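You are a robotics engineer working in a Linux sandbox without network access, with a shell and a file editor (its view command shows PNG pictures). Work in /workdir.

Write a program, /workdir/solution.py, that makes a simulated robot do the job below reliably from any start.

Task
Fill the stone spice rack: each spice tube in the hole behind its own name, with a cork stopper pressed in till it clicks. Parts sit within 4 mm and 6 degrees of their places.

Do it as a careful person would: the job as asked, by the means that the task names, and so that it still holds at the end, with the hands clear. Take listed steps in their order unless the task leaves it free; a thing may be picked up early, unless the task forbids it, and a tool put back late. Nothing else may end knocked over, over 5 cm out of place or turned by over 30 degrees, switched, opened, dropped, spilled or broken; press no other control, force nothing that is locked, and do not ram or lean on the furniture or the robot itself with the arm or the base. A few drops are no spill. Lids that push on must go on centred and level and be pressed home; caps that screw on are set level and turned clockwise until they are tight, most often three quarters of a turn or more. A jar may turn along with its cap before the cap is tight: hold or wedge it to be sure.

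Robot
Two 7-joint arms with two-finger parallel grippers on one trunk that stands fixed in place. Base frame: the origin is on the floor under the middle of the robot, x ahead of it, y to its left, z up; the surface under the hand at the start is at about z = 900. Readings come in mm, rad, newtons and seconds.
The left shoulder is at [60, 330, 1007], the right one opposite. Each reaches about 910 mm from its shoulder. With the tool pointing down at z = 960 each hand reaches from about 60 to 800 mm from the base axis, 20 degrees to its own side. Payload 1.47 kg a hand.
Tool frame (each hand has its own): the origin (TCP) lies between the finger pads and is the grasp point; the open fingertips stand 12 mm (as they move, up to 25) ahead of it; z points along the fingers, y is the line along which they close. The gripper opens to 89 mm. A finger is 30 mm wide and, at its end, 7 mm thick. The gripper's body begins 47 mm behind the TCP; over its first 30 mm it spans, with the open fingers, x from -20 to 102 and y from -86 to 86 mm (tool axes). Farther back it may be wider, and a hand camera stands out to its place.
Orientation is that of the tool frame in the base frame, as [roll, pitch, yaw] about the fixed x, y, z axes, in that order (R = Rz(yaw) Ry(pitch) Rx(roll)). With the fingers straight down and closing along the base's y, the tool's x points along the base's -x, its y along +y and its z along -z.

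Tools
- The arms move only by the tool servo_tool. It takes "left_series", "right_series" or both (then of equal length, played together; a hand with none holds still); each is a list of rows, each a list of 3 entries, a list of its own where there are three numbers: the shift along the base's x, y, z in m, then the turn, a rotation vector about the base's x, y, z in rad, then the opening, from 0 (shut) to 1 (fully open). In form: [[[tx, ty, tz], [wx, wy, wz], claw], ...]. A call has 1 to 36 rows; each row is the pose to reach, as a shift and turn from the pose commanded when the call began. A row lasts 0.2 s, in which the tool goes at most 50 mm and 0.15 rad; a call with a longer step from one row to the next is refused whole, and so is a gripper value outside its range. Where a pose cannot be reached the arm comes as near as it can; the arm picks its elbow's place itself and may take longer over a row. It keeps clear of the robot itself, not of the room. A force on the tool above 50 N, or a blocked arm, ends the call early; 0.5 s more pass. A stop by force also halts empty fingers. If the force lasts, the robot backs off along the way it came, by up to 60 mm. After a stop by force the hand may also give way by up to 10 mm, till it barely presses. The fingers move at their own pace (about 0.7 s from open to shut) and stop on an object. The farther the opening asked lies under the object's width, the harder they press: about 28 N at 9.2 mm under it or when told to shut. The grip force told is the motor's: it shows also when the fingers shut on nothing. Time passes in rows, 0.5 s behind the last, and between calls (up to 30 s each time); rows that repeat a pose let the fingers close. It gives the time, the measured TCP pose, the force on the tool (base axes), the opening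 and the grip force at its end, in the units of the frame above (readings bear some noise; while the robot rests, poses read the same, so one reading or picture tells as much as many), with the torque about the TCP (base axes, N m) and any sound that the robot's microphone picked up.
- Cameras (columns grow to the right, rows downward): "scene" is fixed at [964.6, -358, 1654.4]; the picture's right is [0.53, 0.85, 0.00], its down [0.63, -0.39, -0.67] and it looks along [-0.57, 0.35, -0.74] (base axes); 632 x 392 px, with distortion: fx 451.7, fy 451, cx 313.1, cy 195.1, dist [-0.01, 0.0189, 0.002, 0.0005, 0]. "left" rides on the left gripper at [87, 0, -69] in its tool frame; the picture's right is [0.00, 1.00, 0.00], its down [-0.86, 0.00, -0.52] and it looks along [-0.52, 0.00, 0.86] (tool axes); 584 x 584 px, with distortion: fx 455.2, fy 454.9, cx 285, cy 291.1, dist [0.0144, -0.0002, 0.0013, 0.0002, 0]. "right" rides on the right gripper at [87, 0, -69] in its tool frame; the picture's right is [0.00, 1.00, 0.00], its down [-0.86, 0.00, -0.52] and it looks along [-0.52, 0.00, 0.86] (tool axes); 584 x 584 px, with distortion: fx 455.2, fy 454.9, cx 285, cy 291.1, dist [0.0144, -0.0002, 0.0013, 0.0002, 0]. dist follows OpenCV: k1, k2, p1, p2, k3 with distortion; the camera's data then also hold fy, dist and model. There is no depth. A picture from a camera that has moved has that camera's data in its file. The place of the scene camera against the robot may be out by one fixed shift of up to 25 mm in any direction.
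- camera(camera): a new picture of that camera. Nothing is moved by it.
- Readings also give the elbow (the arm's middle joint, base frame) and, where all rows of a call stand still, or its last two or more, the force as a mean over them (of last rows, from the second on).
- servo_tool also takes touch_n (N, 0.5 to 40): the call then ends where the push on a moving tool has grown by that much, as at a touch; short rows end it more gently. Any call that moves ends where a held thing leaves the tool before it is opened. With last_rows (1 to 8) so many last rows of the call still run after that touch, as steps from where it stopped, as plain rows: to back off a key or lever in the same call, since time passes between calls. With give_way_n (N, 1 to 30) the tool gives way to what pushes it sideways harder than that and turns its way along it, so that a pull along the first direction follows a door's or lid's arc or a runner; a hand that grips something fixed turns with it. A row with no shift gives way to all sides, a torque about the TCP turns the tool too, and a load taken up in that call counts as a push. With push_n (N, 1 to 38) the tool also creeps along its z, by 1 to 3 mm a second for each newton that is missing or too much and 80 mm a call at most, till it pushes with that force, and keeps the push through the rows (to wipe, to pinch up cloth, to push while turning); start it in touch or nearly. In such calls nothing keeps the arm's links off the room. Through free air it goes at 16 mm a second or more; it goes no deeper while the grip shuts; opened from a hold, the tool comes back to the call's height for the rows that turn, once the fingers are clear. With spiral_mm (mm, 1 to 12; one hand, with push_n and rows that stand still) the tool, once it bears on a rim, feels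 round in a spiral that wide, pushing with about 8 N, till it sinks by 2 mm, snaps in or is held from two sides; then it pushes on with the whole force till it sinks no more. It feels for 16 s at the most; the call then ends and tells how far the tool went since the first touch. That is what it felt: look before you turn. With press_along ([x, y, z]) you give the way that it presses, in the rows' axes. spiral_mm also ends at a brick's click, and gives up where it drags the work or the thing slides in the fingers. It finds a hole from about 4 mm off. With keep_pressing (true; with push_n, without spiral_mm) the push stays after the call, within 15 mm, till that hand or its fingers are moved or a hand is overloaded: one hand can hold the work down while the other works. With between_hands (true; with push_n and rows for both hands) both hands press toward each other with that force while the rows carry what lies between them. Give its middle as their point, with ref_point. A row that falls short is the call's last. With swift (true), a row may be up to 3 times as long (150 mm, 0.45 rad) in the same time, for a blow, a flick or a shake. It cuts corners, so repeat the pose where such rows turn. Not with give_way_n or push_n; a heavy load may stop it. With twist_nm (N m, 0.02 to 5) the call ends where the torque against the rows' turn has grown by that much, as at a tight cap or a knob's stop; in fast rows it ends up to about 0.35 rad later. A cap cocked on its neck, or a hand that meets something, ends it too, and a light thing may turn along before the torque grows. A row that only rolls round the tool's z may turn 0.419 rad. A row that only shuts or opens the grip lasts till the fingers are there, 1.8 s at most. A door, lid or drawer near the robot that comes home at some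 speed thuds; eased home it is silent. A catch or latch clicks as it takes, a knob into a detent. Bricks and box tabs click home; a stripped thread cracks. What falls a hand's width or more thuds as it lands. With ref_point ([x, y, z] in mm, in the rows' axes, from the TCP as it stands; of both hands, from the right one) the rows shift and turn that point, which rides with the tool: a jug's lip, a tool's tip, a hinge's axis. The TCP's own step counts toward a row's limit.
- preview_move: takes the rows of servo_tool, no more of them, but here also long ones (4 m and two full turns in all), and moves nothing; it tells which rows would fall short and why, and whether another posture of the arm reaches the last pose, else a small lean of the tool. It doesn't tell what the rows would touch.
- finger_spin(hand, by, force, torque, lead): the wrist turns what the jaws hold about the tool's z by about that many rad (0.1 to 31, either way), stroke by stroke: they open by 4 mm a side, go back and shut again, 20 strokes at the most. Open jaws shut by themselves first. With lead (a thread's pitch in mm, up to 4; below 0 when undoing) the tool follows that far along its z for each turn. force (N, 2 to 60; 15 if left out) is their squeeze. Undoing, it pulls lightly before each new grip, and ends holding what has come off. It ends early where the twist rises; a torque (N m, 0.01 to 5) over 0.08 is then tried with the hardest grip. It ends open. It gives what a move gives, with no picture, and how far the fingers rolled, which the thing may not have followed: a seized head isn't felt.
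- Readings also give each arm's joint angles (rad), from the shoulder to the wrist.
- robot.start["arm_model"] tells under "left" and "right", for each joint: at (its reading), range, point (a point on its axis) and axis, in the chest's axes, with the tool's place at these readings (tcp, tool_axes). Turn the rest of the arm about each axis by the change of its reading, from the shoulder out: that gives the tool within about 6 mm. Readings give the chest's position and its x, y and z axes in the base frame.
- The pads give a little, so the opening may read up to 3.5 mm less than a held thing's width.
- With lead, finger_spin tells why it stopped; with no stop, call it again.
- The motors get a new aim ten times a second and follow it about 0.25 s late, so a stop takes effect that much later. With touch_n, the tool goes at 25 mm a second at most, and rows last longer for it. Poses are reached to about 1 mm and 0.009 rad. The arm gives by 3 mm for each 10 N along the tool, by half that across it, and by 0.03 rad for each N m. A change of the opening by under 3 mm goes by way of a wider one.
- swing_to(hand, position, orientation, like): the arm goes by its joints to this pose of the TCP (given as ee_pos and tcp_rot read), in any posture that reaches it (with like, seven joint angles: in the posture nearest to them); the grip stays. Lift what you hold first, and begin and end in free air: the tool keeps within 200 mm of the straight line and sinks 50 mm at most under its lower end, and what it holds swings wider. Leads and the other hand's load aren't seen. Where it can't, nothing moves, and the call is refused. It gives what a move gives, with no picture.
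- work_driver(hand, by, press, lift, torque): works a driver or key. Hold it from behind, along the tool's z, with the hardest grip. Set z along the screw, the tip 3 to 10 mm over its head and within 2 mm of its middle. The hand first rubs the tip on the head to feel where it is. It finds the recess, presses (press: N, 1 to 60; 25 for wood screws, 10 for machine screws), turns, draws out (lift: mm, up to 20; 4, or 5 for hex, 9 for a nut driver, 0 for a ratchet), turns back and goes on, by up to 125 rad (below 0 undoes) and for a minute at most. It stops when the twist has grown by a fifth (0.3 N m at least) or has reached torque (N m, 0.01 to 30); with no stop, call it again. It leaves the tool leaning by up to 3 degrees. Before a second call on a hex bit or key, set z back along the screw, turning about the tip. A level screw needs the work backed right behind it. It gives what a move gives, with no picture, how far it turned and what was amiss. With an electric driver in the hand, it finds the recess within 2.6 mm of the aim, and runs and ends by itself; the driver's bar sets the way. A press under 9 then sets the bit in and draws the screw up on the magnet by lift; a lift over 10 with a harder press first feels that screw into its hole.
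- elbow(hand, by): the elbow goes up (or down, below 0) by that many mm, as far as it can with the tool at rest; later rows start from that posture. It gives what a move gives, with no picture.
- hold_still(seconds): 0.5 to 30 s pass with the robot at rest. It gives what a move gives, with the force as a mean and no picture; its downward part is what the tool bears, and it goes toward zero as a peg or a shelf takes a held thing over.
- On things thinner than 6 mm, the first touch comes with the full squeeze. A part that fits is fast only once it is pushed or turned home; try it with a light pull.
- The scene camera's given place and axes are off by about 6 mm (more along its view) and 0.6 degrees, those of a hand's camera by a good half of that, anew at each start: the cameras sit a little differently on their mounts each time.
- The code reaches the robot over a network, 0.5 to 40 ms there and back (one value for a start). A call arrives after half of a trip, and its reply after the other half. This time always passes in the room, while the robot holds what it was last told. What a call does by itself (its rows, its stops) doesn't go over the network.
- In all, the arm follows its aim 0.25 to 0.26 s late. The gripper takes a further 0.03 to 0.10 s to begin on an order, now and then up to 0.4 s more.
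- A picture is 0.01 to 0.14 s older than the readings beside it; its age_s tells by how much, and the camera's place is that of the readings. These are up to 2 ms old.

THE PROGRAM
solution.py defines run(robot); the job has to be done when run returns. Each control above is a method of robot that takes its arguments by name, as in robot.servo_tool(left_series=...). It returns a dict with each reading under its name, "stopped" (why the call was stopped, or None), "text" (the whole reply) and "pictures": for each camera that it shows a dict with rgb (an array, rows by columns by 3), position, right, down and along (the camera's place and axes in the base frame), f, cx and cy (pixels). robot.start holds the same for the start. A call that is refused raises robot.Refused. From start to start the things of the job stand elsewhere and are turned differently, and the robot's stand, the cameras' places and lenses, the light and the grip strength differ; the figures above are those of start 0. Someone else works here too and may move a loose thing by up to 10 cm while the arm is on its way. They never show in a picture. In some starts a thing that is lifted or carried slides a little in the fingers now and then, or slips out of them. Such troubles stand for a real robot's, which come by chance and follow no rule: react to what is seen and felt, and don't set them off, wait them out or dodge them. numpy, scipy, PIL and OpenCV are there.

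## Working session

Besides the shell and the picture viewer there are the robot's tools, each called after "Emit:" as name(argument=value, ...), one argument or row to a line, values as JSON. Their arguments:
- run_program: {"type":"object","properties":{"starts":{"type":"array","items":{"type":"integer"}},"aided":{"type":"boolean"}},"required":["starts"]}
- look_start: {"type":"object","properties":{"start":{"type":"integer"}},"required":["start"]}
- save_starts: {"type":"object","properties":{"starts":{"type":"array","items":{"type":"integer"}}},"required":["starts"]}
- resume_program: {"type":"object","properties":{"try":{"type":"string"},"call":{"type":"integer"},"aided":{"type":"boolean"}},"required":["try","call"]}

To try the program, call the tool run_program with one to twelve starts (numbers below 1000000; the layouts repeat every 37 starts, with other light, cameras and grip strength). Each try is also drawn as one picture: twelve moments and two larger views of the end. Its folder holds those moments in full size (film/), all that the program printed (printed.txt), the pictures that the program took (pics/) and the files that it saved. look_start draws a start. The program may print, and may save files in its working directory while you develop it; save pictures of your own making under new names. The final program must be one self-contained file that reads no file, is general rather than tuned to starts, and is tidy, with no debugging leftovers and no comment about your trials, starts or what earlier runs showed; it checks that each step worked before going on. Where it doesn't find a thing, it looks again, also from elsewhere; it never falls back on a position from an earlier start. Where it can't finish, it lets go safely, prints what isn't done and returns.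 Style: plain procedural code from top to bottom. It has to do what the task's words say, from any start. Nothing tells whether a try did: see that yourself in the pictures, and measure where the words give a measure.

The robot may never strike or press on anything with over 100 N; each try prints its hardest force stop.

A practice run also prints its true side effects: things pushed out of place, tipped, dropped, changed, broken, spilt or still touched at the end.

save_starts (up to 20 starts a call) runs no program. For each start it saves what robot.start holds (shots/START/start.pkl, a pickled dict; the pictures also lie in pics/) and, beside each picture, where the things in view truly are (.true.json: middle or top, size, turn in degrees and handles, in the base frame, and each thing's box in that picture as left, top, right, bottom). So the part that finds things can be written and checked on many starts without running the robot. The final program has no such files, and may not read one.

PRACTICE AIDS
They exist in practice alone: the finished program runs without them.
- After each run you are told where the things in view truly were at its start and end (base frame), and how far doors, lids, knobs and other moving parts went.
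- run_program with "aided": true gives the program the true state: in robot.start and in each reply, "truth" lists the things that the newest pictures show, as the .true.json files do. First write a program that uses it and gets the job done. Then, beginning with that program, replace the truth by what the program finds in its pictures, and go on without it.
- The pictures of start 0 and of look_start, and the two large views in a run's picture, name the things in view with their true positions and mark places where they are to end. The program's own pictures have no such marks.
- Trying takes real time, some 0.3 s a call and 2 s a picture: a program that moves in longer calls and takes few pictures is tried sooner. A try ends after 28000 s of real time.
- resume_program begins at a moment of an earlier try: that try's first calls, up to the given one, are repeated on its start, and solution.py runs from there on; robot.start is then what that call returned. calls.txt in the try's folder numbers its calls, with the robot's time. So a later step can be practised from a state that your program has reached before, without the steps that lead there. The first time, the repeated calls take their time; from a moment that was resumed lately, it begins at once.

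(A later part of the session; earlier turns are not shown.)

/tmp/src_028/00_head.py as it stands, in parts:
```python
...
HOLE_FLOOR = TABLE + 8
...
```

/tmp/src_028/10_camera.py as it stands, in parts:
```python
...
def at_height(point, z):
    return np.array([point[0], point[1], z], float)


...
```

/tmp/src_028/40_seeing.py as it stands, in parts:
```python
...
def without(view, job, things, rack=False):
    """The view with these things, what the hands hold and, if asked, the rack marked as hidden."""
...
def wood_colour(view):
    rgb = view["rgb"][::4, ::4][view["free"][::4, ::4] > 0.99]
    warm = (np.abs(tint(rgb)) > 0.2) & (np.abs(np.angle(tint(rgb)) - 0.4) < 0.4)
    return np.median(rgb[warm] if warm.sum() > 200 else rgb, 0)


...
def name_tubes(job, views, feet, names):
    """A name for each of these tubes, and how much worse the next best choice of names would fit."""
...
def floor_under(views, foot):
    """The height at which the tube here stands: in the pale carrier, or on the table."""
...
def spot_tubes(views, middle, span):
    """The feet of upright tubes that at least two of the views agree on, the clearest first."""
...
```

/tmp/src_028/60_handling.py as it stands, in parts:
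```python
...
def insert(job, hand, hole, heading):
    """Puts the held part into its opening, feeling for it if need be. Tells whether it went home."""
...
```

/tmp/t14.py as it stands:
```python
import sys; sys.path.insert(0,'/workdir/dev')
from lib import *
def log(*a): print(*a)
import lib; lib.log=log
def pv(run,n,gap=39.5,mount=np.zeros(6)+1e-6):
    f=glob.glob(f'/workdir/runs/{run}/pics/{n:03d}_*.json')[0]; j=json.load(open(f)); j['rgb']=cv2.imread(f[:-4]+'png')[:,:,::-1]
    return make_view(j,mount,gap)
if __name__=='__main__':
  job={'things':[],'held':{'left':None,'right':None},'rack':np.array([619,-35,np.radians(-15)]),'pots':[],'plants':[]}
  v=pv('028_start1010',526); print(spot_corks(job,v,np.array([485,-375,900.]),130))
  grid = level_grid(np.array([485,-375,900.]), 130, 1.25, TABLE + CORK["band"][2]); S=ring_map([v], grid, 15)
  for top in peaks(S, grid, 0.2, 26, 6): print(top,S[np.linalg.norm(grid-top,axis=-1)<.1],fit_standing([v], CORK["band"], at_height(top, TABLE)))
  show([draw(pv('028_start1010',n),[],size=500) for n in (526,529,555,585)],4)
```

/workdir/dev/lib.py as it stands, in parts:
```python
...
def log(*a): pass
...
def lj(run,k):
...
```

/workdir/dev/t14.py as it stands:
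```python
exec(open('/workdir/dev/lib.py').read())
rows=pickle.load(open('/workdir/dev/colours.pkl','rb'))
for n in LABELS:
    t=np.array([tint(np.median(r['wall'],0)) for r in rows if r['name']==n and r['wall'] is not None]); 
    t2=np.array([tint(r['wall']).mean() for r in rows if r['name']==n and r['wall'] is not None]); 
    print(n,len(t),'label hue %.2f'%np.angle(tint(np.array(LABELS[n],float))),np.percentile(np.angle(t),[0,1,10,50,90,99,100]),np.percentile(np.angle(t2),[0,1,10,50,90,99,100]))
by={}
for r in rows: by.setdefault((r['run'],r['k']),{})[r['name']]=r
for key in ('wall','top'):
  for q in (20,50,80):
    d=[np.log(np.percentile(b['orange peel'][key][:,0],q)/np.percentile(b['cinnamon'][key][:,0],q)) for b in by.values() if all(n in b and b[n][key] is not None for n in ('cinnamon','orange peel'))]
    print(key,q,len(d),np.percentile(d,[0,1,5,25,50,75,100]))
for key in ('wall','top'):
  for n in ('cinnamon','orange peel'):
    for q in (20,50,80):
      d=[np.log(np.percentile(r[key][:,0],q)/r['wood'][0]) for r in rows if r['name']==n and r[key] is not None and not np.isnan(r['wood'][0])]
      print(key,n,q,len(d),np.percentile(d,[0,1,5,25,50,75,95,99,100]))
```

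View /workdir/dev/v.jpg

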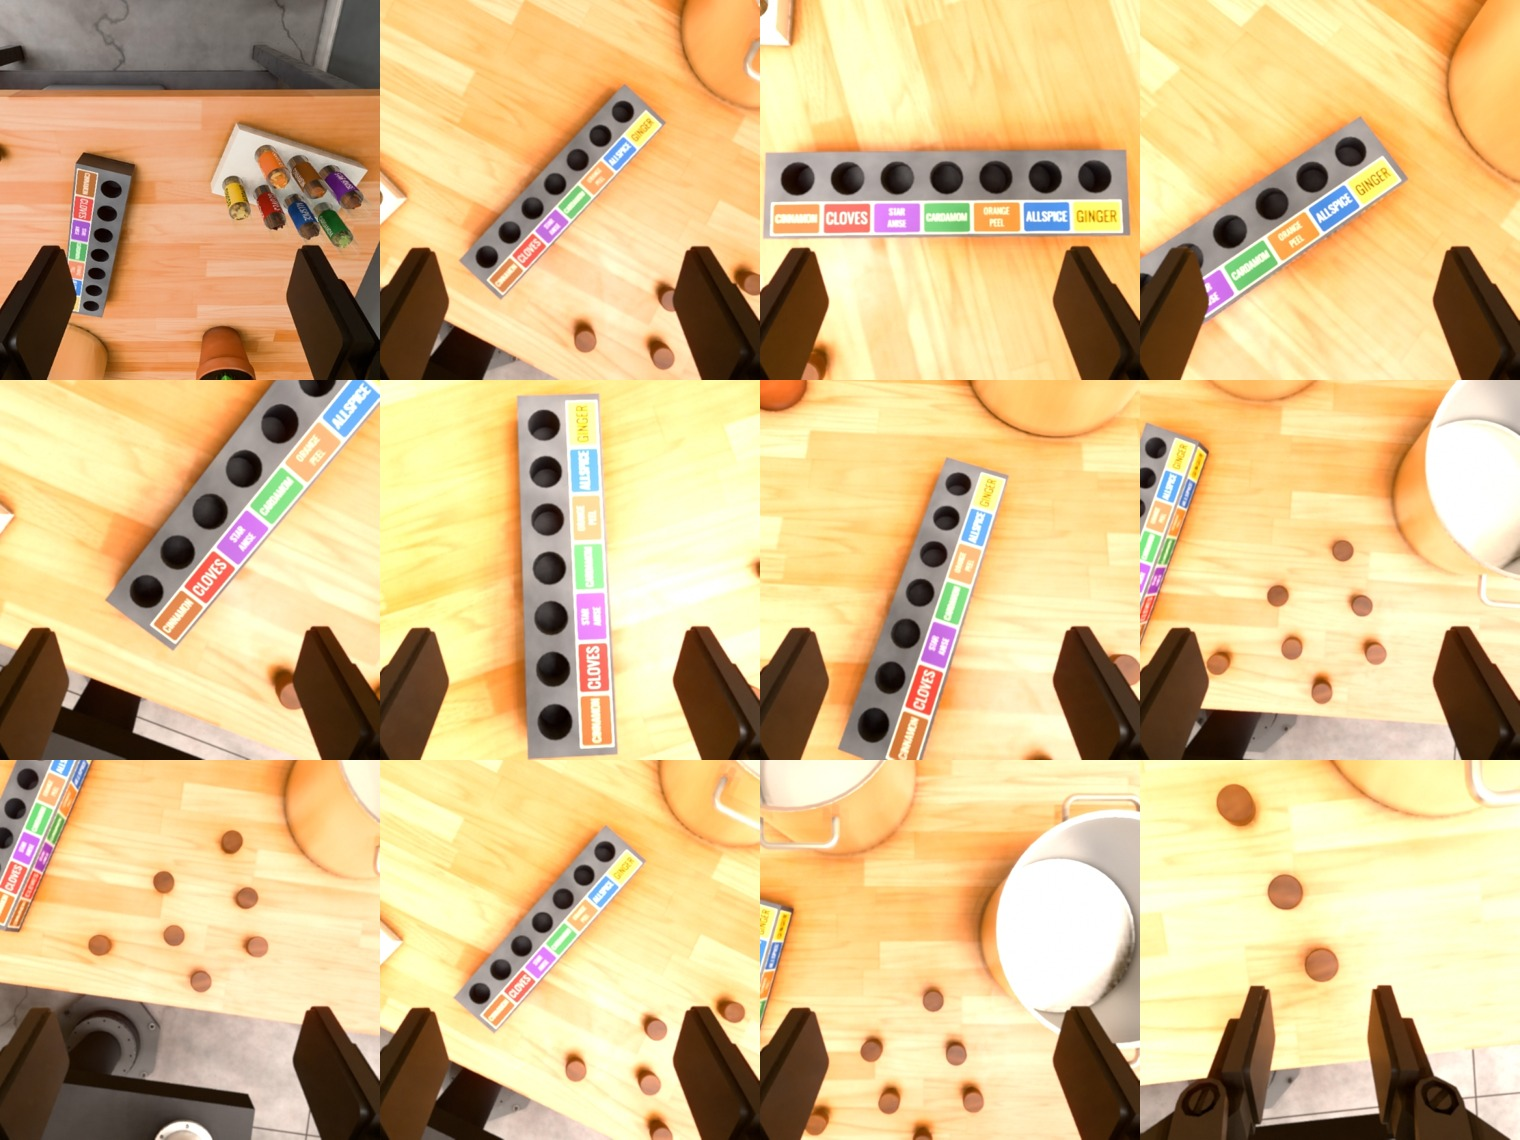

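```bash
cd /workdir && cat > /tmp/t17.py <<'E'
import sys; sys.path.insert(0,'/tmp')
from t14 import *
import os
from multiprocessing import Pool
def one(a):
    d,hand=a
    fs=sorted(glob.glob(f'{d}/pics/*_{hand}.png'))
    if len(fs)<10: return None
    w=[]
    for f in fs[1::2]:
        rgb=cv2.imread(f)[:380,:,::-1].astype(np.float32)
        w.append(np.median(rgb[::6,::6].reshape(-1,3),0))
    w=np.array(w); k=w[:,1].argmax()
    return (d.split('/')[-1],hand,np.percentile(w[:,1],[10,50,90,100]),w[k],fs[1::2][k].split('/')[-1])
with Pool(os.cpu_count()) as p: rows=[r for r in p.map(one,[(d,h) for d in sorted(glob.glob('/workdir/runs/0[12]*')) for h in ('left','right')]) if r]
rows.sort(key=lambda r:r[2][3])
print(len(rows),os.cpu_count())
for r in rows[:5]+rows[-14:]: print(r)
E
python /tmp/t17.py
```

```text
230 2
('018_start302', 'left', array([ 91.8, 106. , 112.6, 120. ]), array([186., 120.,  72.], dtype=float32), '1229_left.png')
('025_start489', 'right', array([112.8, 122. , 130.2, 132. ]), array([199., 132.,  77.], dtype=float32), '140_right.png')
('025_start489', 'left', array([122. , 131. , 136.2, 137. ]), array([212., 137.,  79.], dtype=float32), '077_left.png')
('025_start515', 'left', array([ 98.2, 122. , 132.8, 140. ]), array([202., 140.,  88.], dtype=float32), '770_left.png')
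('028_start1005', 'left', array([121., 129., 135., 140.]), array([216., 140.,  80.], dtype=float32), '314_left.png')
('018_start308', 'right', array([154.8, 170. , 190. , 198. ]), array([255., 198., 129.], dtype=float32), '1003_right.png')
('017_start215', 'right', array([154.8, 177. , 196.6, 199. ]), array([255., 199., 155.], dtype=float32), '515_right.png')
('016_start209', 'right', array([146.4, 162. , 188.4, 200. ]), array([255., 200., 153.], dtype=float32), '462_right.png')
('018_start310', 'right', array([145.1, 158. , 188.6, 201. ]), array([255., 201., 141.], dtype=float32), '1276_right.png')
('025_start481', 'right', array([151.6, 166.5, 183.1, 201. ]), array([255., 201., 161.], dtype=float32), '856_right.png')
('021_start435', 'right', array([161. , 171. , 198.5, 202. ]), array([255., 202., 151.], dtype=float32), '550_right.png')
('012_start1', 'right', array([156.8, 181. , 196.2, 205. ]), array([255., 205., 162.], dtype=float32), '353_right.png')
('018_start304', 'left', array([163. , 179. , 203.1, 206. ]), array([255., 206., 140.], dtype=float32), '366_left.png')
('018_start314', 'right', array([148., 163., 185., 206.]), array([255., 206., 144.], dtype=float32), '890_right.png')
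('021_start423', 'right', array([159.7, 167.5, 196.1, 206. ]), array([255., 206., 151.], dtype=float32), '538_right.png')
('028_start1011', 'right', array([154.8, 177. , 187.6, 210. ]), array([255., 210., 163.], dtype=float32), '776_right.png')
('021_start435', 'left', array([159.1, 168. , 177.9, 213. ]), array([255., 213., 155.], dtype=float32), '441_left.png')
('017_start222', 'left', array([173., 196., 208., 216.]), array([255., 216., 157.], dtype=float32), '283_left.png')
('028_start1010', 'right', array([203.5, 227.5, 245. , 254. ]), array([255., 254., 192.], dtype=float32), '526_right.png')
```

```bash
cd /workdir && ls dev; cat dev/build.py; cat dev/debug*.py 2>/dev/null | head -120; cat src/50_planning.py
```

```text
base.py
build.py
colours.pkl
crop.py
devlog.py
dropexp.py
e1.py
e2.py
e3.py
e4.py
e5.py
e6.py
e7.py
e8.py
e9.py
ed.py
elbow_run.py
ev.sh
flip_run.py
geo.py
lib.py
m_left_0.jpg
m_left_12.jpg
m_left_24.jpg
m_left_36.jpg
m_right_0.jpg
m_right_12.jpg
m_right_24.jpg
m_right_36.jpg
m_scene_0.jpg
m_scene_12.jpg
m_scene_24.jpg
m_scene_36.jpg
mont.py
mounts.pkl
sh.sh
sheet.py
t1.py
t10.py
t11.py
t12.py
t13.py
t14.py
t15.py
t16.py
t17.py
t18.py
t19.py
t2.py
t20.py
t21.py
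t22.py
t23.py
t24.py
t25.py
t26.py
t27.py
t28.py
t29.py
t3.py
t30.py
t31.py
t32.py
t33.py
t34.py
t35.py
t36.py
t37.py
t38.py
t39.py
t4.py
t5.py
t6.py
t7.py
t8.py
t9.py
tr.py
v.jpg
v2.jpg
import sys,glob,re
src='\n\n'.join(open(f).read().rstrip('\n')+'\n' for f in sorted(glob.glob('/workdir/src/*.py')))
if 'final' in sys.argv:
    src='\n'.join(l for l in src.split('\n') if not re.match(r'\s*log(_\w+)?\(',l)).replace(' + DEV_MISS()','')
else:
    src+=open('/workdir/dev/devlog.py').read()+'\n'.join(a for a in sys.argv[1:] if '=' in a)+'\n'
compile(src,'solution.py','exec'); open('/workdir/solution.py','w').write(src); print(src.count('\n'),'lines')
# ---------------------------------------------------------------- choosing how to hold the hand


def box_points(low, high, spacing):
    """Points on the faces of a box."""
    lines = [np.linspace(a, b, int((b - a) / spacing) + 2) for a, b in zip(low, high)]
    points = np.array(list(itertools.product(*lines)))
    return points[((points == low) | (points == high)).any(1)]


def hand_points(gap):
    finger = np.vstack([box_points(low, high, 7) for low, high in finger_boxes(gap)])
    return np.vstack([finger, finger * [1, -1, 1]] + [box_points(low, high, 14) for low, high in HAND_BOXES])


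def obstacles(job, *left_out):
    """What stands on the table as upright cylinders: x, y, radius, top."""
    things = [thing for thing in standing(job) if all(thing is not other for other in left_out)]
    posts = [(*thing["foot"][:2], thing["part"]["radius"], thing["foot"][2] + thing["part"]["height"])
             for thing in things]
    posts += [(*on_body(job["rack"], (x, y), 0)[:2], radius, RACK_TOP) for x, y, radius in RACK_DISCS]
    posts += [(*place[:2], 17, TABLE + 30) for place in lying_places(job)]
    return np.array(posts + [(*socket[:2], 50, CARRIER_TOP) for socket in job["sockets"]])


def clearance(points, place, headings, posts):
    """For each heading, the least distance to the posts of points that are given relative to a place at heading 0."""
    heights, spokes = points[:, 2] + place[2], points[:, 0] + 1j * points[:, 1]
    least = np.full(len(headings), 50.0)
    for x, y, radius, top in posts:
        offset = complex(x - place[0], y - place[1])
        near = (heights < top + 15) & (np.abs(np.abs(spokes) - abs(offset)) < radius + 15)
        if near.any():
            aside = np.abs(spokes[near] - offset * np.exp(-1j * headings)[:, None]) - radius
            least = np.minimum(least, np.maximum(aside, heights[near] - top).min(1))
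    return least


def foot_in_tool(part, tilt):
    """Where the foot of an upright part lies in the tool frame when it is gripped at this tilt."""
    return np.array([-part["grip"] * np.sin(tilt), 0, part["ahead"] + part["grip"] * np.cos(tilt)])


def heading_costs(job, hand, foot, grip, tilt, points, posts):
    """How awkward each heading is for a hand that has a part's foot here (grip: that foot in the tool frame)."""
    axes = Rotation.from_rotvec(HEADINGS[:, None] * UP).as_matrix() @ tool_axes(0, tilt)
    places, pointing = foot - axes @ grip, axes[:, :, 2]
    span = np.maximum(stretch(hand, places, pointing), stretch(hand, places + 45 * UP, pointing))
    wrists = places - WRIST_BEHIND * pointing
    twist = np.abs(wrap(HEADINGS - bearing(hand, wrists.T)))
    outward = np.abs(wrists[:, 1]) - max(abs(SHOULDERS[hand][1]) + 70, abs(foot[1]) + 40)
    folded = 330 - np.linalg.norm((wrists - SHOULDERS[hand]) * [1, 1, 0.7], axis=1)
    cost = ((np.maximum(span - 585, 0) / 40) ** 2 + (twist / 1.5) ** 2 * (0.5 + 2 * np.sin(tilt) ** 2)
            + (np.maximum(outward, 0) / 30) ** 2 + (np.maximum(folded, 0) / 50) ** 2)
    parked = PARKING[other_hand(hand)]
    cost += (np.maximum(240 - np.linalg.norm((places - parked)[:, :2], axis=1), 0) / 40) ** 2
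    for place, heading in job["balked"]:
        cost += 3 * (np.linalg.norm(place - foot) < 20) * np.exp(-((HEADINGS - heading) / 0.25) ** 2)
    able = (span < ARM_SPAN) & (twist < 2.3) & (outward < 80)
    if able.any():
        points = (points - grip) @ tool_axes(0, tilt).T
        room = clearance(points, foot, HEADINGS[able], posts)
        cost[able] += np.where(room > 1.5, 4 * np.maximum(1 - room / 9, 0) ** 2, np.inf)
        for margin, softness in ((5, 4), (POT_HANDLE, 25)):
            room = clearance(points, foot, HEADINGS[able], bulky_things(job, margin))
            cost[able] += (np.clip(12 - room, 0, 6 * softness) / softness) ** 2
    return np.where(able, cost, np.inf)


def grip_costs(job, hand, part, foot, gap, posts):
    """The cost of each tilt (rows) and heading (columns) for a grip on a part that stands here."""
    points = hand_points(gap)
    return np.array([heading_costs(job, hand, foot, foot_in_tool(part, tilt), tilt, points, posts) for tilt in TILTS])


def best_carry(picking, placing):
    """Cost, tilt and taking heading of the best way between two grips; the tilt stays the same on the way."""
    total = picking.min(1) + placing.min(1) + ((TILTS - np.radians(27)) / np.radians(20)) ** 2
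    return total.min(), TILTS[total.argmin()], HEADINGS[picking[total.argmin()].argmin()]


def taking_costs(job, hand, thing):
    return grip_costs(job, hand, thing["part"], thing["foot"], thing["part"]["open"], obstacles(job, thing))


def seating_costs(job, hand, part, hole):
    posts = obstacles(job, in_hole(job, TUBE, hole))
    return grip_costs(job, hand, part, hole_place(job["rack"], hole, part["seat"]), part["loose"], posts)


def fitting(job, part, hole):
    """The loose parts of this kind that may go to this hole now."""
    if in_hole(job, part, hole) or (part is CORK and not in_hole(job, TUBE, hole)):
        return []
    return [thing for thing in loose(job, part) if part is CORK or thing["name"] == job["names"][hole]]


def as_if_seated(job, seats):
    """The job as it will stand once these seats (kind of part and hole) are taken."""
    more = [{"part": part, "hole": hole, "foot": hole_place(job["rack"], hole, part["seat"])} for part, hole in seats]
    return {**job, "things": job["things"] + more}


def as_if_gone(job, things):
    return {**job, "things": [thing for thing in job["things"] if all(thing is not gone for gone in things)]}


def next_hole(job, part, holes):
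    """The one of these holes to fill next: the row is filled from the end that leaves the hands the most room."""
    totals = []
    for sequence in (holes, holes[::-1]):
        total = 0
        for k, hole in enumerate(sequence):
            later = as_if_seated(job, [(part, before) for before in sequence[:k]])
            total += min(20, *(best_carry(0 * TILTS[:, None], seating_costs(later, hand, part, hole))[0]
                               + 4 * ((hand == "left") != (part is TUBE)) for hand in SHOULDERS))
        totals.append((total, sequence[0]))
    log("next_hole", totals)
    return min(totals)[1]


def when_done(job):
    return as_if_seated(job, [(part, hole) for part in (TUBE, CORK) for hole in range(7)
                              if not in_hole(job, part, hole)])


def awkwardness(job, thing):
    return min(taking_costs(job, hand, thing).min() for hand in SHOULDERS)


def in_the_way(job):
    """A cork that the filled rack would hem in, or the tube beside a cork that is hemmed in already, or None."""
    for cork in loose(job, CORK):
        gaps = [np.linalg.norm(hole_place(job["rack"], hole, TABLE) - cork["foot"]) for hole in range(7)]
        later = awkwardness(when_done(job), cork) if min(gaps) < 130 else 0
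        if later > 6:
            now = awkwardness(job, cork)
            log("in_the_way", cork["foot"], now, later)
            if now < later - 2:
                return cork
            uncorked = [tube for tube in racked(job) if not in_hole(job, CORK, tube["hole"])]
            if np.isinf(now) and uncorked and np.isfinite(awkwardness(as_if_gone(job, uncorked), cork)):
                return min(uncorked, key=lambda tube: gaps[tube["hole"]])
    return None


def depth_inside(job, places):
    """How far these places lie inside the part of the table on which the things of the job have been seen."""
    job["extent"] = cv2.convexHull(np.float32(np.vstack([job["extent"], obstacles(job)[:, :2]])))[:, 0]
    return np.array([cv2.pointPolygonTest(job["extent"], (x, y), True) for x, y, _ in places])


def free_spots(job, *left_out):
    """Places on the table, among the things on it and well clear of them; those between the hands come first."""
    posts = np.vstack([obstacles(job, *left_out)] + bulky_things(job, POT_HANDLE))
    grid = level_grid((560, 0), 400, 10, TABLE).reshape(-1, 3)
    inside = depth_inside(job, grid)
    room = (np.linalg.norm(grid[:, None, :2] - posts[:, :2], axis=2) - posts[:, 2]).min(1)
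    farthest = np.max([np.linalg.norm(grid - shoulder, axis=1) for shoulder in SHOULDERS.values()], 0)
    worth = np.minimum(room, 75) + 0.6 * np.minimum(inside, 45) - 0.2 * farthest
    return peaks(np.where((room > 30) & (inside > 0), worth, -np.inf), grid, -1e3, 60, 6)


def cheapest(plans):
    """The best of these plans, each of which begins with its cost, without that cost."""
    best = min(plans, key=lambda plan: plan[0], default=[np.inf])
    log("plan", [x.get("name", "cork") if isinstance(x, dict) else np.round(x, 2) if isinstance(x, float) else x for x in best])
    if np.isinf(best[0]):
        raise Setback("no hand can get there")
    return best[1:]


def plan_step(job, things, hole):
    """How to get one of the things on toward the hole: tilt, heading, thing, hand and a spot on the table or None.

    The way leads over a spot on the table where the hand that takes the thing can't seat it well with that grip.
    """
    part = things[0]["part"]
    seating = {hand: seating_costs(job, hand, part, hole) for hand in SHOULDERS}
    taking = [(thing, hand, taking_costs(job, hand, thing)) for thing in things for hand in SHOULDERS]
    plans = [(*best_carry(picking + (hand != job["working"]), seating[hand]), thing, hand, None)
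             for thing, hand, picking in taking]
    if min(plan[0] for plan in plans) > 6:
        thing, hand, picking = min(taking, key=lambda option: option[2].min())
        for spot in free_spots(job, thing):
            there = {side: grip_costs(job, side, part, spot, part["open"], obstacles(job, thing)) for side in SHOULDERS}
            onward = min(best_carry(there[side], seating[side])[0] for side in SHOULDERS)
            cost, tilt, heading = best_carry(picking, there[hand])
            plans.append((cost + onward + 4, tilt, heading, thing, hand, spot))
    return cheapest(plans)


def plan_aside(job, thing):
    """Like plan_step, to a spot on the table where the thing stays easy to take."""
    part, posts, plans = thing["part"], obstacles(when_done(job), thing), []
    for hand in SHOULDERS:
        picking = taking_costs(job, hand, thing)
        plans += [(*best_carry(picking, grip_costs(job, hand, part, spot, part["open"], posts)), thing, hand, spot)
                  for spot in free_spots(job, thing)]
    return cheapest(plans)


def low_grip(height, tilt):
    """Where in the tool frame a point at this height over the table lies when the fingertips just clear the table."""
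    room, slant = height - 2, abs(np.sin(tilt)) + 1e-6
    overlap = max((room - 15 * slant) / np.cos(tilt), 3)
    aside = np.clip(15 - (room - overlap * np.cos(tilt)) / slant, 0, 15)
    return np.array([-np.sign(tilt) * aside, 0, 25 - overlap])


def low_grips(job, part, middle):
    """For each hand and tilt, the cost of each heading for a grip on a fallen part at this point."""
    points, posts = hand_points(part["open"] + 10), obstacles(job)
    return [(hand, tilt, heading_costs(job, hand, middle, low_grip(middle[2] - TABLE, tilt), tilt, points, posts))
            for hand, tilt in itertools.product(SHOULDERS, np.radians(np.arange(-24, 58, 3)))]


def cost_at(costs, heading):
    return costs[np.abs(HEADINGS - heading).argmin()] if abs(heading) < HEADINGS[-1] else np.inf


def turning_plans(part, grips, axis):
    """Those of the low grips that can turn a part up: cost, hand, heading, tilt, its change, distance from the foot.

    A part that is upside down gets a quarter turn.
    """
    lean, plans = np.arccos(np.clip(axis[2], -1, 1)), []
    for (hand, tilt, costs), sense in itertools.product(grips, (1, -1)):
        turn = sense * (lean if lean < 3 else 1.4)
        if part["tilts"][0] < tilt + turn < part["tilts"][1]:
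            heading = np.arctan2(sense * axis[1], sense * axis[0]) if lean < 3 else HEADINGS[costs.argmin()]
            plans.append((cost_at(costs, heading), hand, heading, tilt, turn))
    return [(cost + abs(tilt - 0.3) + abs(tilt + turn - 0.3), hand, heading, tilt, turn, part["grip"])
            for cost, hand, heading, tilt, turn in plans if cost < 8]


def shifting_plans(job, part, foot, axis):
    """Like turning_plans, for a grip at or near the middle by which the part is only laid elsewhere."""
    plans = []
    for off_middle in (0,) if part is CORK else (0, -20, 20, -35, 35):
        along = part["height"] / 2 + off_middle
        for hand, tilt, costs in low_grips(job, part, foot + along * axis):
            ways = [(np.arctan2(sense * axis[1], sense * axis[0]), abs(off_middle) / 10) for sense in (1, -1)]
            ways += [(HEADINGS[costs.argmin()], 10)] * (part is CORK)
            plans += [(cost_at(costs, heading) + abs(tilt - 0.3) + more, hand, heading, tilt, 0.0, along)
                      for heading, more in ways if cost_at(costs, heading) < 8]
    return plans


def held_tilt(job, hand, otherwise=LOOK_TILT):
    """The tilt at which the held part is upright; for an empty hand, the other tilt given."""
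    held = job["held"][hand]
    return np.arctan2(held["axis"][0], -held["axis"][2]) if held else otherwise


def putting_costs(job, hand, foot, posts):
    """How awkward each heading is for putting the held part down here, and for turning it up later if it will lie."""
    held, tilt = job["held"][hand], held_tilt(job, hand)
    points = np.vstack([hand_points(held["part"]["loose"]), *held.get("outline", [])])
    costs = heading_costs(job, hand, foot, held["foot"], tilt, points, posts)
    if "lying" in held:
        grips = low_grips(job, held["part"], foot + held["part"]["radius"] * UP)
        later = [turning_plans(held["part"], grips, tool_axes(heading, tilt) @ held["lying"]) for heading in HEADINGS]
        costs += [min((plan[0] for plan in plans), default=30) for plans in later]
    return costs


def putting_heading(job, hand, foot, posts):
    """The best heading to bring the held part's foot down here with a clear way in, or None."""
    held, tilt = job["held"][hand], held_tilt(job, hand)
    points, ring = hand_points(held["part"]["loose"]), held["part"]["radius"] * flat_ring(16)
    costs = putting_costs(job, hand, foot, posts)
    for k in np.argsort(costs)[:np.isfinite(costs).sum()]:
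        axes = tool_axes(HEADINGS[k], tilt)
        body = np.vstack([points @ axes.T, axes @ held["foot"] + ring])
        path = way_up(hand, foot - axes @ held["foot"] + 45 * UP, axes, safe_height(job, hand))
        if all(clearance(body, place, np.zeros(1), posts)[0] > 1.5 for place in path):
            log("putting", round(costs[k], 1), np.degrees([tilt, HEADINGS[k]]))
            return HEADINGS[k]
    return None
```

```bash
cd /workdir && cat dev/devlog.py; grep -c . runs/022_start445/log.txt; grep -n -E "find_tubes|picture|pic " runs/022_start445/log.txt | head -30; sed -n 1,149p src/20_rack.py
```

```text
import pickle as _pk, time as _tm
np.set_printoptions(suppress=True, precision=2, linewidth=220, legacy="1.25")
_LOG = open("log.txt", "w"); _N = {"pic": 0, "call": 0, "truth": {}}
_RNG = np.random.default_rng(5)
def log(*a): print(*a, file=_LOG, flush=True)
def _truth(r):
    if r.get("truth"): _N["truth"] = r["truth"]
def log_reply(job, control, arguments, r):
    _N["call"] += 1
    hand = arguments.get("hand") or ("left" if "left_series" in arguments else "right")
    p, R = hand_pose(job, hand)
    ex = [l for l in r["text"].split("\n") if not l.startswith(("left_", "right_", "chest", "time_s", "left joints", "right joints"))]
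    opt = {k: v for k, v in arguments.items() if k in ("touch_n", "push_n", "by")}
    log(f"  #{_N['call']} t{r['time_s']} {control[:5]} {hand[0]}", opt or "", p, np.degrees(attitude(R)).round(1), "F", r[hand + "_ft_force"], "g", r[hand + "_finger_gap"],
        "el", np.round(r[hand + "_elbow"]).astype(int), "q", np.round(r[hand + "_joint angles"], 2), ex or "")
def log_picture(job, hand, picture):
    _N["pic"] += 1; _N["call"] += 1
    _pk.dump({k: v for k, v in job.items() if k != "robot"} | {"hand": hand, "pic": {k: v for k, v in picture.items() if k != "rgb"}, "now": {k: v for k, v in job["now"].items() if k != "pictures"}, "truth": _N["truth"]}, open(f"j{_N['pic']:03d}.pkl", "wb"))
    log("  PIC", _N["pic"], hand, "cpu", round(_tm.process_time()))
def log_truth(job, name, places, more=""):
    T = [t for t in _N["truth"] if (name in t["name"])]
    if not T: return
    if name == "rack": log("TRUTH rack", places[:2] - T[0]["centre"][:2], round(np.degrees(wrap(places[2] - np.radians(T[0]["yaw"]))), 1)); return
    for p in np.reshape(places, (-1, 3)):
        t = min(T, key=lambda t: np.linalg.norm(p[:2] - t["centre"][:2])); log("TRUTH", name, p, p[:2] - t["centre"][:2], more)
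def DEV_MISS():
    m = MISS * flat(_RNG.uniform(0, 7))
    if MISS: log("DEV_MISS", m)
    return m
MISS = 0
_run = run
def run(robot):
    cam = robot.camera
    def camera(**k):
        r = cam(**k); _truth(r); return r
    robot.camera = camera
    _run(robot)
def log_held(job, hand):
    f, a = held_pose(job, hand); part = job["held"][hand]["part"]; c = f + a * part["height"] / 2
    T = [t for t in _N["truth"] if t["name"].endswith(("tube", "stopper"))]
    if T:
        t = min(T, key=lambda t: np.linalg.norm(c - t["centre"])); e = t["centre"] - c
        log("TRUTH held", e, t["tilt"], "BIG" if np.abs(e).max() > 2.2 or t["tilt"] > 3 else "")

def log_fallen(job, thing, pose):
    c = pose[0] + pose[1] * thing["part"]["height"] / 2
    T = [t for t in _N["truth"] if t["name"].endswith(("tube", "stopper"))]
    t = min(T, key=lambda t: np.linalg.norm(c - t["centre"])) if T else None
    log("FALLEN", thing.get("name", "cork"), c, pose[1], t and (t["name"], t["centre"], t["yaw"], t["tilt"]))
DROPS = ()
_take = take
def take(job, hand, thing, tilt, heading):
    _take(job, hand, thing, tilt, heading)
    _N["takes"] = _N.get("takes", 0) + 1
    if _N["takes"] in DROPS:
        rng = np.random.default_rng(int(thing["foot"][0]))
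        p, R = hand_pose(job, hand)
        if thing["part"] is TUBE:
            s = free_spots(job)[rng.integers(2)]; travel(job, hand, s, tool_axes(bearing(hand, s), tilt))
        else:
            move(job, hand, p - UP * rng.uniform(60, 130), touch_n=4)
        d = flat(rng.uniform(0, 7)) * rng.uniform(0, 15) + UP * rng.uniform(0, 10)
        order(job, "servo_tool", **{hand + "_series": [[(d * (i + 1) / 1000).tolist(), [0, 0, 0], 0.0 if i < 1 else 0.5] for i in range(4)]})
        move(job, hand, hand_pose(job, hand)[0] + 30 * UP); stay(job, hand)
        log("DROPPED", thing.get("name", "cork"), hand_pose(job, hand)[0])
        check_hold(job, hand)
1494
121:find_tubes 0 7 0
133:find_tubes 5 7 17.098607049493566
149:find_tubes 7 7 29.023912755600982
310:find_tubes 0 6 0
321:find_tubes 5 6 24.58419538913821
333:find_tubes 5 6 24.58419538913821
347:find_tubes 6 6 42.516259956442994
# ---------------------------------------------------------------- seeing the rack


def on_body(pose, local, z):
    """Base-frame points of a thing that lies flat at pose (x, y, heading)."""
    local = np.asarray(local, float)
    return at_height(pose, z) + local[..., :1] * flat(pose[2]) + local[..., 1:2] * flat(pose[2] + np.pi / 2)


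def off_rack(pose, place):
    """How far a place lies outside the rack as seen from above."""
    local = (place - at_height(pose, 0)) @ np.transpose([flat(pose[2]), flat(pose[2] + np.pi / 2)])
    return np.linalg.norm(np.maximum(np.abs(local) - RACK_HALF, 0))


def hole_place(pose, hole, z=RACK_TOP):
    return on_body(pose, HOLES[hole], z)


def rack_outline(open_holes):
    """Points and normals of the edges on the rack's top that grow brighter along the normal."""
    ring = flat_ring(24)[:, :2]
    points = [HOLES[k] + HOLE_RADIUS * ring for k in open_holes]
    normals = [ring] * len(points)
    along, across = np.arange(-146, 147, 4.0), np.linspace(-30.5, -10.5, 7)
    for y, sign in ((STRIP[1], -1), (STRIP[0], 1)):
        points.append(np.c_[along, np.full_like(along, y)])
        normals.append(np.tile([0, sign], (len(along), 1)))
    for x, _ in HOLES:
        for side in (1, -1):
            points.append(np.c_[np.full_like(across, x + side * LABEL_HALF), across])
            normals.append(np.tile([side, 0], (len(across), 1)))
    kinds = np.concatenate([np.full(len(p), 0 if k < len(open_holes) else 1 if k < len(open_holes) + 2 else 2)
                            for k, p in enumerate(points)])
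    return np.vstack(points), np.vstack(normals).astype(float), kinds


def search_rack(view, middle, span, names=None):
    """The rack's rough pose, from its grey top and its row of labels."""
    step = 3.0
    grid = level_grid(middle, span + 160, step, RACK_TOP)
    rgb, free = sample(view, "rgb", grid), sample(view, "free", grid)
    colour, bright = tint(rgb), rgb.max(-1)
    wood = np.abs(colour) > 0.2
    if wood.sum() < 50:
        return np.array([middle[0], middle[1], 0.0])
    wood_tint = np.median(colour[wood].real) + 1j * np.median(colour[wood].imag)
    stone = np.clip(3 - 4 * np.abs(colour) / abs(wood_tint), 0, 1) * (bright < 0.85 * np.median(bright[wood]))
    stone = ((stone - 0.3) * free).astype(np.float32)
    unlike_wood = np.clip(np.abs(np.angle(colour * np.conj(wood_tint))) / 0.3 - 0.3, 0, 1)
    labels = {name: like_label(rgb, name) * unlike_wood * free for name in LABELS}
    layers = [labels[name] for name in names] if names else [np.max(list(labels.values()), 0)] * 7
    layers = [layer.astype(np.float32) for layer in layers]
    top = [(x, y) for x in np.linspace(-152, 152, 15) for y in (0, 33)]
    beside = [(x, 46) for x in np.linspace(-150, 150, 8)] + [(x, y) for x in (-166, 166) for y in (0, 15, 30)]
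    label = np.array([(x, y) for x in (-15, 0, 15) for y in (-28, -11)])
    best = (-np.inf, None)
    for heading in np.radians(np.arange(0, 360, 2.5)):
        origin = (0, 0, heading)
        score = shifted_sum(stone, on_body(origin, top, 0), step)
        score -= 0.5 * shifted_sum(stone, on_body(origin, beside, 0), step)
        for (x, _), layer in zip(HOLES, layers):
            score += shifted_sum(layer, on_body(origin, label + [x, 0], 0), step)
        cell = np.unravel_index(np.argmax(score), score.shape)
        if score[cell] > best[0]:
            best = (score[cell], np.array([*grid[cell][:2], heading]))
    return best[1]


def rack_misses(view, pose, marks):
    """How far (mm) each marked edge pixel lies from its place on the rack."""
    pixels, local, normals, _ = marks
    return ((onto_plane(view, pixels, RACK_TOP) - on_body(pose, local, RACK_TOP))
            * on_body((0, 0, pose[2]), normals, 0)).sum(1)


def fit_rack(view, start, open_holes, trust=0.0):
    """Refines the pose on the edges of holes and labels: pose, edge marks, share of the edges in view that fit.

    With trust, the pose is held toward the one given, so that a small piece of the rack is enough.
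    A camera that hasn't been calibrated may show the rack a little too large or too small.
    """
    local, normals, kinds = rack_outline(open_holes)
    stiffness = np.r_[trust * np.array([1, 1, 300]), 0.5, 0.5, 0.5, 1e3 if view["mount"].any() else 20]
    first = numbers = np.r_[start, 0, 0, 0, 0]
    for width in (2.0, 1.2) if trust else (7.0, 4.0, 2.0, 1.2):
        points = on_body(numbers, local * (1 + numbers[6]), RACK_TOP)
        towards = on_body((0, 0, numbers[2]), normals, 0)
        shift, strength = find_edges(view, points, towards, width, 1)
        good = strength > 0.03
        if good.sum() < (8 if trust else 40):
            return numbers[:3], None, 0.0
        marks = (project(view, points + shift[:, None] * towards)[good], local[good], normals[good], kinds[good])
        leverage = (marks[1] * marks[2]).sum(1)
        fit = least_squares(lambda v: np.r_[rack_misses(view, v, marks) - v[3:6][marks[3]] - v[6] * leverage,
                                            stiffness * (v - first)],
                            numbers, loss="cauchy", f_scale=width / 4, x_scale=[1, 1, 0.01, 1, 1, 1, 0.01])
        numbers = fit.x
    close = np.abs(fit.fun[:good.sum()]) < 0.6
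    pinned = trust > 0 or (np.abs(marks[2][close, 0]) > 0.7).sum() >= 12
    return numbers[:3], tuple(m[close] for m in marks), pinned * close.sum() / (strength > 0).sum()


def label_colours(view, pose):
    """The colour of each label on the rack; None where it is hidden."""
    patch = np.array([(x, y) for x in np.linspace(-16, 16, 9) for y in (-31.5, -30, -11, -9.5)])
    colours = []
    for x, _ in HOLES:
        points = on_body(pose, patch + [x, 0], RACK_TOP)
        seen = sample(view, "free", points) > 0.99
        colours.append(np.median(sample(view, "rgb", points)[seen], 0) if seen.sum() > 10 else None)
    return colours


def read_labels(views, pose):
    """The names along the rack, by the labels' hue and brightness (glare alters these least); None if one is hidden."""
    readings = [[colour for colour in colours if colour is not None]
                for colours in zip(*(label_colours(view, pose) for view in views))]
    if not all(readings):
        return None
    seen, wanted = np.array([np.median(colours, 0) for colours in readings]), np.array(list(LABELS.values()), float)
    hue = np.angle(tint(seen)[:, None] * np.conj(tint(wanted)))
    shade = np.log((seen.max(1)[:, None] + 1) / wanted.max(1))
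    return [list(LABELS)[k] for k in linear_sum_assignment((hue / 0.25) ** 2 + (shade / 0.15) ** 2)[1]]


def overhang(view, pose):
    """How much the rack's top differs in colour from end to end: much where the pose is out by a hole."""
    points = on_body(pose, [[(x, y) for y in range(0, 33, 4)] for x in np.arange(-3.5, 4) * PITCH], RACK_TOP)
    free, rgb = sample(view, "free", points) > 0.99, sample(view, "rgb", points)
    colours = np.array([tint(np.median(row[seen], 0)) for row, seen in zip(rgb, free) if seen.sum() > 2] or [0])
    return np.abs(colours - np.median(colours.real) - 1j * np.median(colours.imag)).max() + 8 - len(colours)


def solve_mount(sightings, pose):
    """The camera's error on its mount and the rack's pose that agree with all sightings, and the misfit in mm."""
    def misses(v):
        parts = [(rack_misses(remount(view, v[:6]), v[6:9], marks) - v[9 + 3 * k:12 + 3 * k][marks[3]])
                 * 250 / (view["at"][2] - RACK_TOP) for k, (view, marks) in enumerate(sightings)]
        return np.concatenate(parts + [v[:3] * 0.05, v[3:6] * 30, v[9:] * 0.5])

    extra = 3 * len(sightings)
    start = np.r_[np.zeros(6), pose, np.zeros(extra)]
    scale = np.r_[1, 1, 1, 0.003, 0.003, 0.003, 1, 1, 0.005, np.ones(extra)]
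    fit = least_squares(misses, start, x_scale=scale)
    fit = least_squares(misses, fit.x, x_scale=scale, loss="soft_l1", f_scale=0.2)
    return fit.x[:6], fit.x[6:9], float(np.sqrt(np.mean(fit.fun[:-6 - extra] ** 2)))
```

```bash
cd /workdir && cat > /tmp/t18.py <<'E'
import sys; sys.path.insert(0,'/workdir/dev')
from lib import *
import re,os
from multiprocessing import Pool
def gained(v,g):
    rgb=np.clip(v['rgb']*g,0,255).astype(np.float32)
    return {**v,'rgb':rgb,'log':np.log(cv2.GaussianBlur(rgb,(0,0),0.7)+14)}
def one(run):
    L=open(f'/workdir/runs/{run}/log.txt').read().split('\n'); pics=[];k=0
    for l in L:
        m=re.match(r'\s+PIC (\d+)',l)
        if m:k=int(m.group(1))
        if l.startswith('find_tubes'): pics.append(k)
        if l.startswith('TRUTH') and ' tube' in l and pics: break
    J=[lj(run,k) for k in pics]; job=J[-1][0]
    T=[t for t in job['truth'] if t['name'].endswith('tube')]
    if len(T)!=7: return run,None
    feet=[at_height(t['centre'],t['centre'][2]-55) for t in T]; tn=[t['name'][:-5] for t in T]
    out=[]
    for G in (110,145,200,230,260):
        g=G/np.median([wood_colour(v)[1] for _,_,v in J])
        views=[without(gained(v,g),job,[],rack=True) for _,_,v in J]
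        found,margin=name_tubes(job,views,feet,job['names'])
        fl=sum(floor_under(views[-3:],f)==HOLE_FLOOR for f in feet)
        sp=len(spot_tubes(views[-3:],np.mean(feet,0),120))
        out.append((int(sum(a!=b for a,b in zip(found,tn))),round(margin),int(fl),sp))
    return run,out
runs=[os.path.basename(d) for d in sorted(glob.glob('/workdir/runs/02[125]*')) if os.path.exists(d+'/log.txt')]
if __name__=='__main__':
  with Pool(2) as p:
    for r in p.imap(one,runs): print(*r,flush=True)
E
time python /tmp/t18.py 2>&1 | tail -40
```

```text
021_start407 [(0, 16, 7, 7), (0, 16, 7, 7), (0, 7, 7, 7), (0, 3, 7, 7), (2, 1, 7, 6)]
021_start409 [(0, 18, 7, 7), (0, 18, 7, 7), (0, 13, 7, 6), (0, 8, 7, 6), (2, 0, 7, 6)]
021_start411 [(0, 18, 7, 7), (0, 18, 7, 7), (0, 16, 7, 7), (0, 12, 7, 6), (0, 5, 7, 6)]
021_start415 [(0, 23, 7, 7), (0, 24, 7, 7), (0, 22, 7, 7), (0, 3, 7, 7), (2, 2, 7, 7)]
021_start417 [(0, 17, 7, 7), (0, 17, 7, 7), (0, 13, 7, 6), (0, 5, 7, 6), (2, 0, 7, 7)]
021_start419 [(0, 19, 7, 7), (0, 19, 7, 7), (0, 18, 7, 6), (0, 14, 7, 6), (0, 8, 7, 6)]
021_start421 [(0, 32, 7, 7), (0, 32, 7, 7), (0, 25, 7, 7), (0, 17, 7, 7), (0, 10, 7, 7)]
021_start423 [(0, 22, 7, 7), (0, 22, 7, 7), (0, 16, 7, 7), (0, 10, 7, 7), (0, 1, 7, 7)]
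021_start425 [(0, 32, 7, 7), (0, 32, 7, 7), (0, 20, 7, 6), (0, 9, 7, 5), (0, 1, 7, 4)]
021_start431 [(0, 15, 7, 7), (0, 16, 7, 7), (0, 13, 7, 6), (0, 6, 7, 6), (0, 1, 7, 6)]
021_start435 [(0, 27, 7, 7), (0, 27, 7, 7), (0, 20, 7, 7), (0, 9, 7, 7), (0, 4, 7, 7)]
021_start441 [(0, 14, 7, 7), (0, 15, 7, 7), (0, 13, 7, 7), (0, 10, 7, 6), (0, 6, 7, 6)]
022_start445 [(0, 30, 7, 7), (0, 29, 7, 7), (0, 22, 7, 7), (0, 10, 7, 7), (2, 3, 7, 7)]
022_start447 [(0, 28, 7, 7), (0, 29, 7, 7), (0, 26, 7, 7), (0, 16, 7, 7), (0, 6, 7, 7)]
022_start448 [(0, 15, 7, 7), (0, 16, 7, 7), (0, 13, 7, 7), (0, 10, 7, 7), (0, 7, 7, 7)]
022_start451 [(0, 25, 7, 6), (0, 26, 7, 5), (0, 15, 7, 4), (0, 6, 7, 4), (2, 1, 7, 4)]
022_start452 [(0, 22, 7, 7), (0, 23, 7, 7), (0, 22, 7, 7), (2, 0, 7, 7), (2, 4, 7, 7)]
022_start454 [(0, 18, 7, 7), (0, 18, 7, 7), (0, 6, 7, 7), (2, 1, 7, 7), (2, 1, 7, 7)]
022_start457 [(0, 22, 7, 7), (0, 22, 7, 7), (0, 15, 7, 7), (0, 8, 7, 7), (0, 1, 7, 7)]
022_start459 [(0, 30, 7, 7), (0, 30, 7, 7), (0, 23, 7, 7), (0, 14, 7, 7), (0, 5, 7, 7)]
022_start463 [(0, 18, 7, 7), (0, 18, 7, 7), (0, 11, 7, 7), (0, 5, 7, 7), (2, 0, 7, 7)]
022_start467 [(0, 30, 7, 7), (0, 30, 7, 7), (0, 21, 7, 7), (0, 11, 7, 7), (0, 1, 7, 7)]
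022_start471 [(0, 66, 7, 5), (0, 67, 7, 5), (0, 58, 7, 3), (0, 31, 7, 3), (0, 3, 7, 2)]
022_start477 [(0, 20, 7, 7), (0, 19, 7, 6), (0, 13, 7, 5), (2, 0, 7, 4), (2, 1, 7, 5)]
025_start481 [(0, 14, 7, 7), (0, 14, 7, 7), (0, 11, 7, 7), (0, 7, 7, 7), (0, 4, 7, 7)]
025_start484 [(0, 52, 7, 7), (0, 52, 7, 7), (0, 48, 7, 6), (0, 34, 7, 6), (0, 13, 7, 5)]
025_start489 [(0, 24, 7, 7), (0, 25, 7, 7), (0, 23, 7, 7), (0, 3, 7, 7), (2, 3, 7, 7)]
025_start491 [(0, 18, 7, 7), (0, 17, 7, 7), (0, 10, 7, 7), (2, 1, 7, 7), (2, 1, 7, 7)]
025_start494 [(0, 12, 7, 7), (0, 12, 7, 7), (0, 6, 7, 7), (0, 1, 7, 7), (2, 1, 7, 7)]
025_start496 [(0, 26, 7, 7), (0, 26, 7, 7), (0, 16, 7, 7), (0, 8, 7, 7), (0, 2, 7, 7)]
025_start499 [(0, 34, 7, 7), (0, 35, 7, 7), (0, 29, 7, 7), (0, 19, 7, 6), (0, 8, 7, 6)]
025_start503 [(0, 16, 7, 7), (0, 17, 7, 7), (0, 11, 7, 7), (0, 4, 7, 7), (0, 0, 7, 5)]
025_start505 [(0, 28, 7, 7), (0, 28, 7, 7), (0, 23, 7, 7), (0, 17, 7, 6), (0, 3, 7, 5)]
025_start508 [(0, 20, 7, 7), (0, 20, 7, 6), (0, 15, 7, 6), (0, 7, 7, 5), (0, 0, 7, 5)]
025_start511 [(0, 13, 7, 7), (0, 13, 7, 7), (0, 8, 7, 6), (0, 4, 7, 6), (0, 2, 7, 6)]
025_start515 [(0, 15, 7, 7), (0, 15, 7, 7), (0, 8, 7, 7), (2, 0, 7, 7), (2, 0, 7, 7)]
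real	4m23.945s
user	8m13.902s
sys	0m3.499s
```

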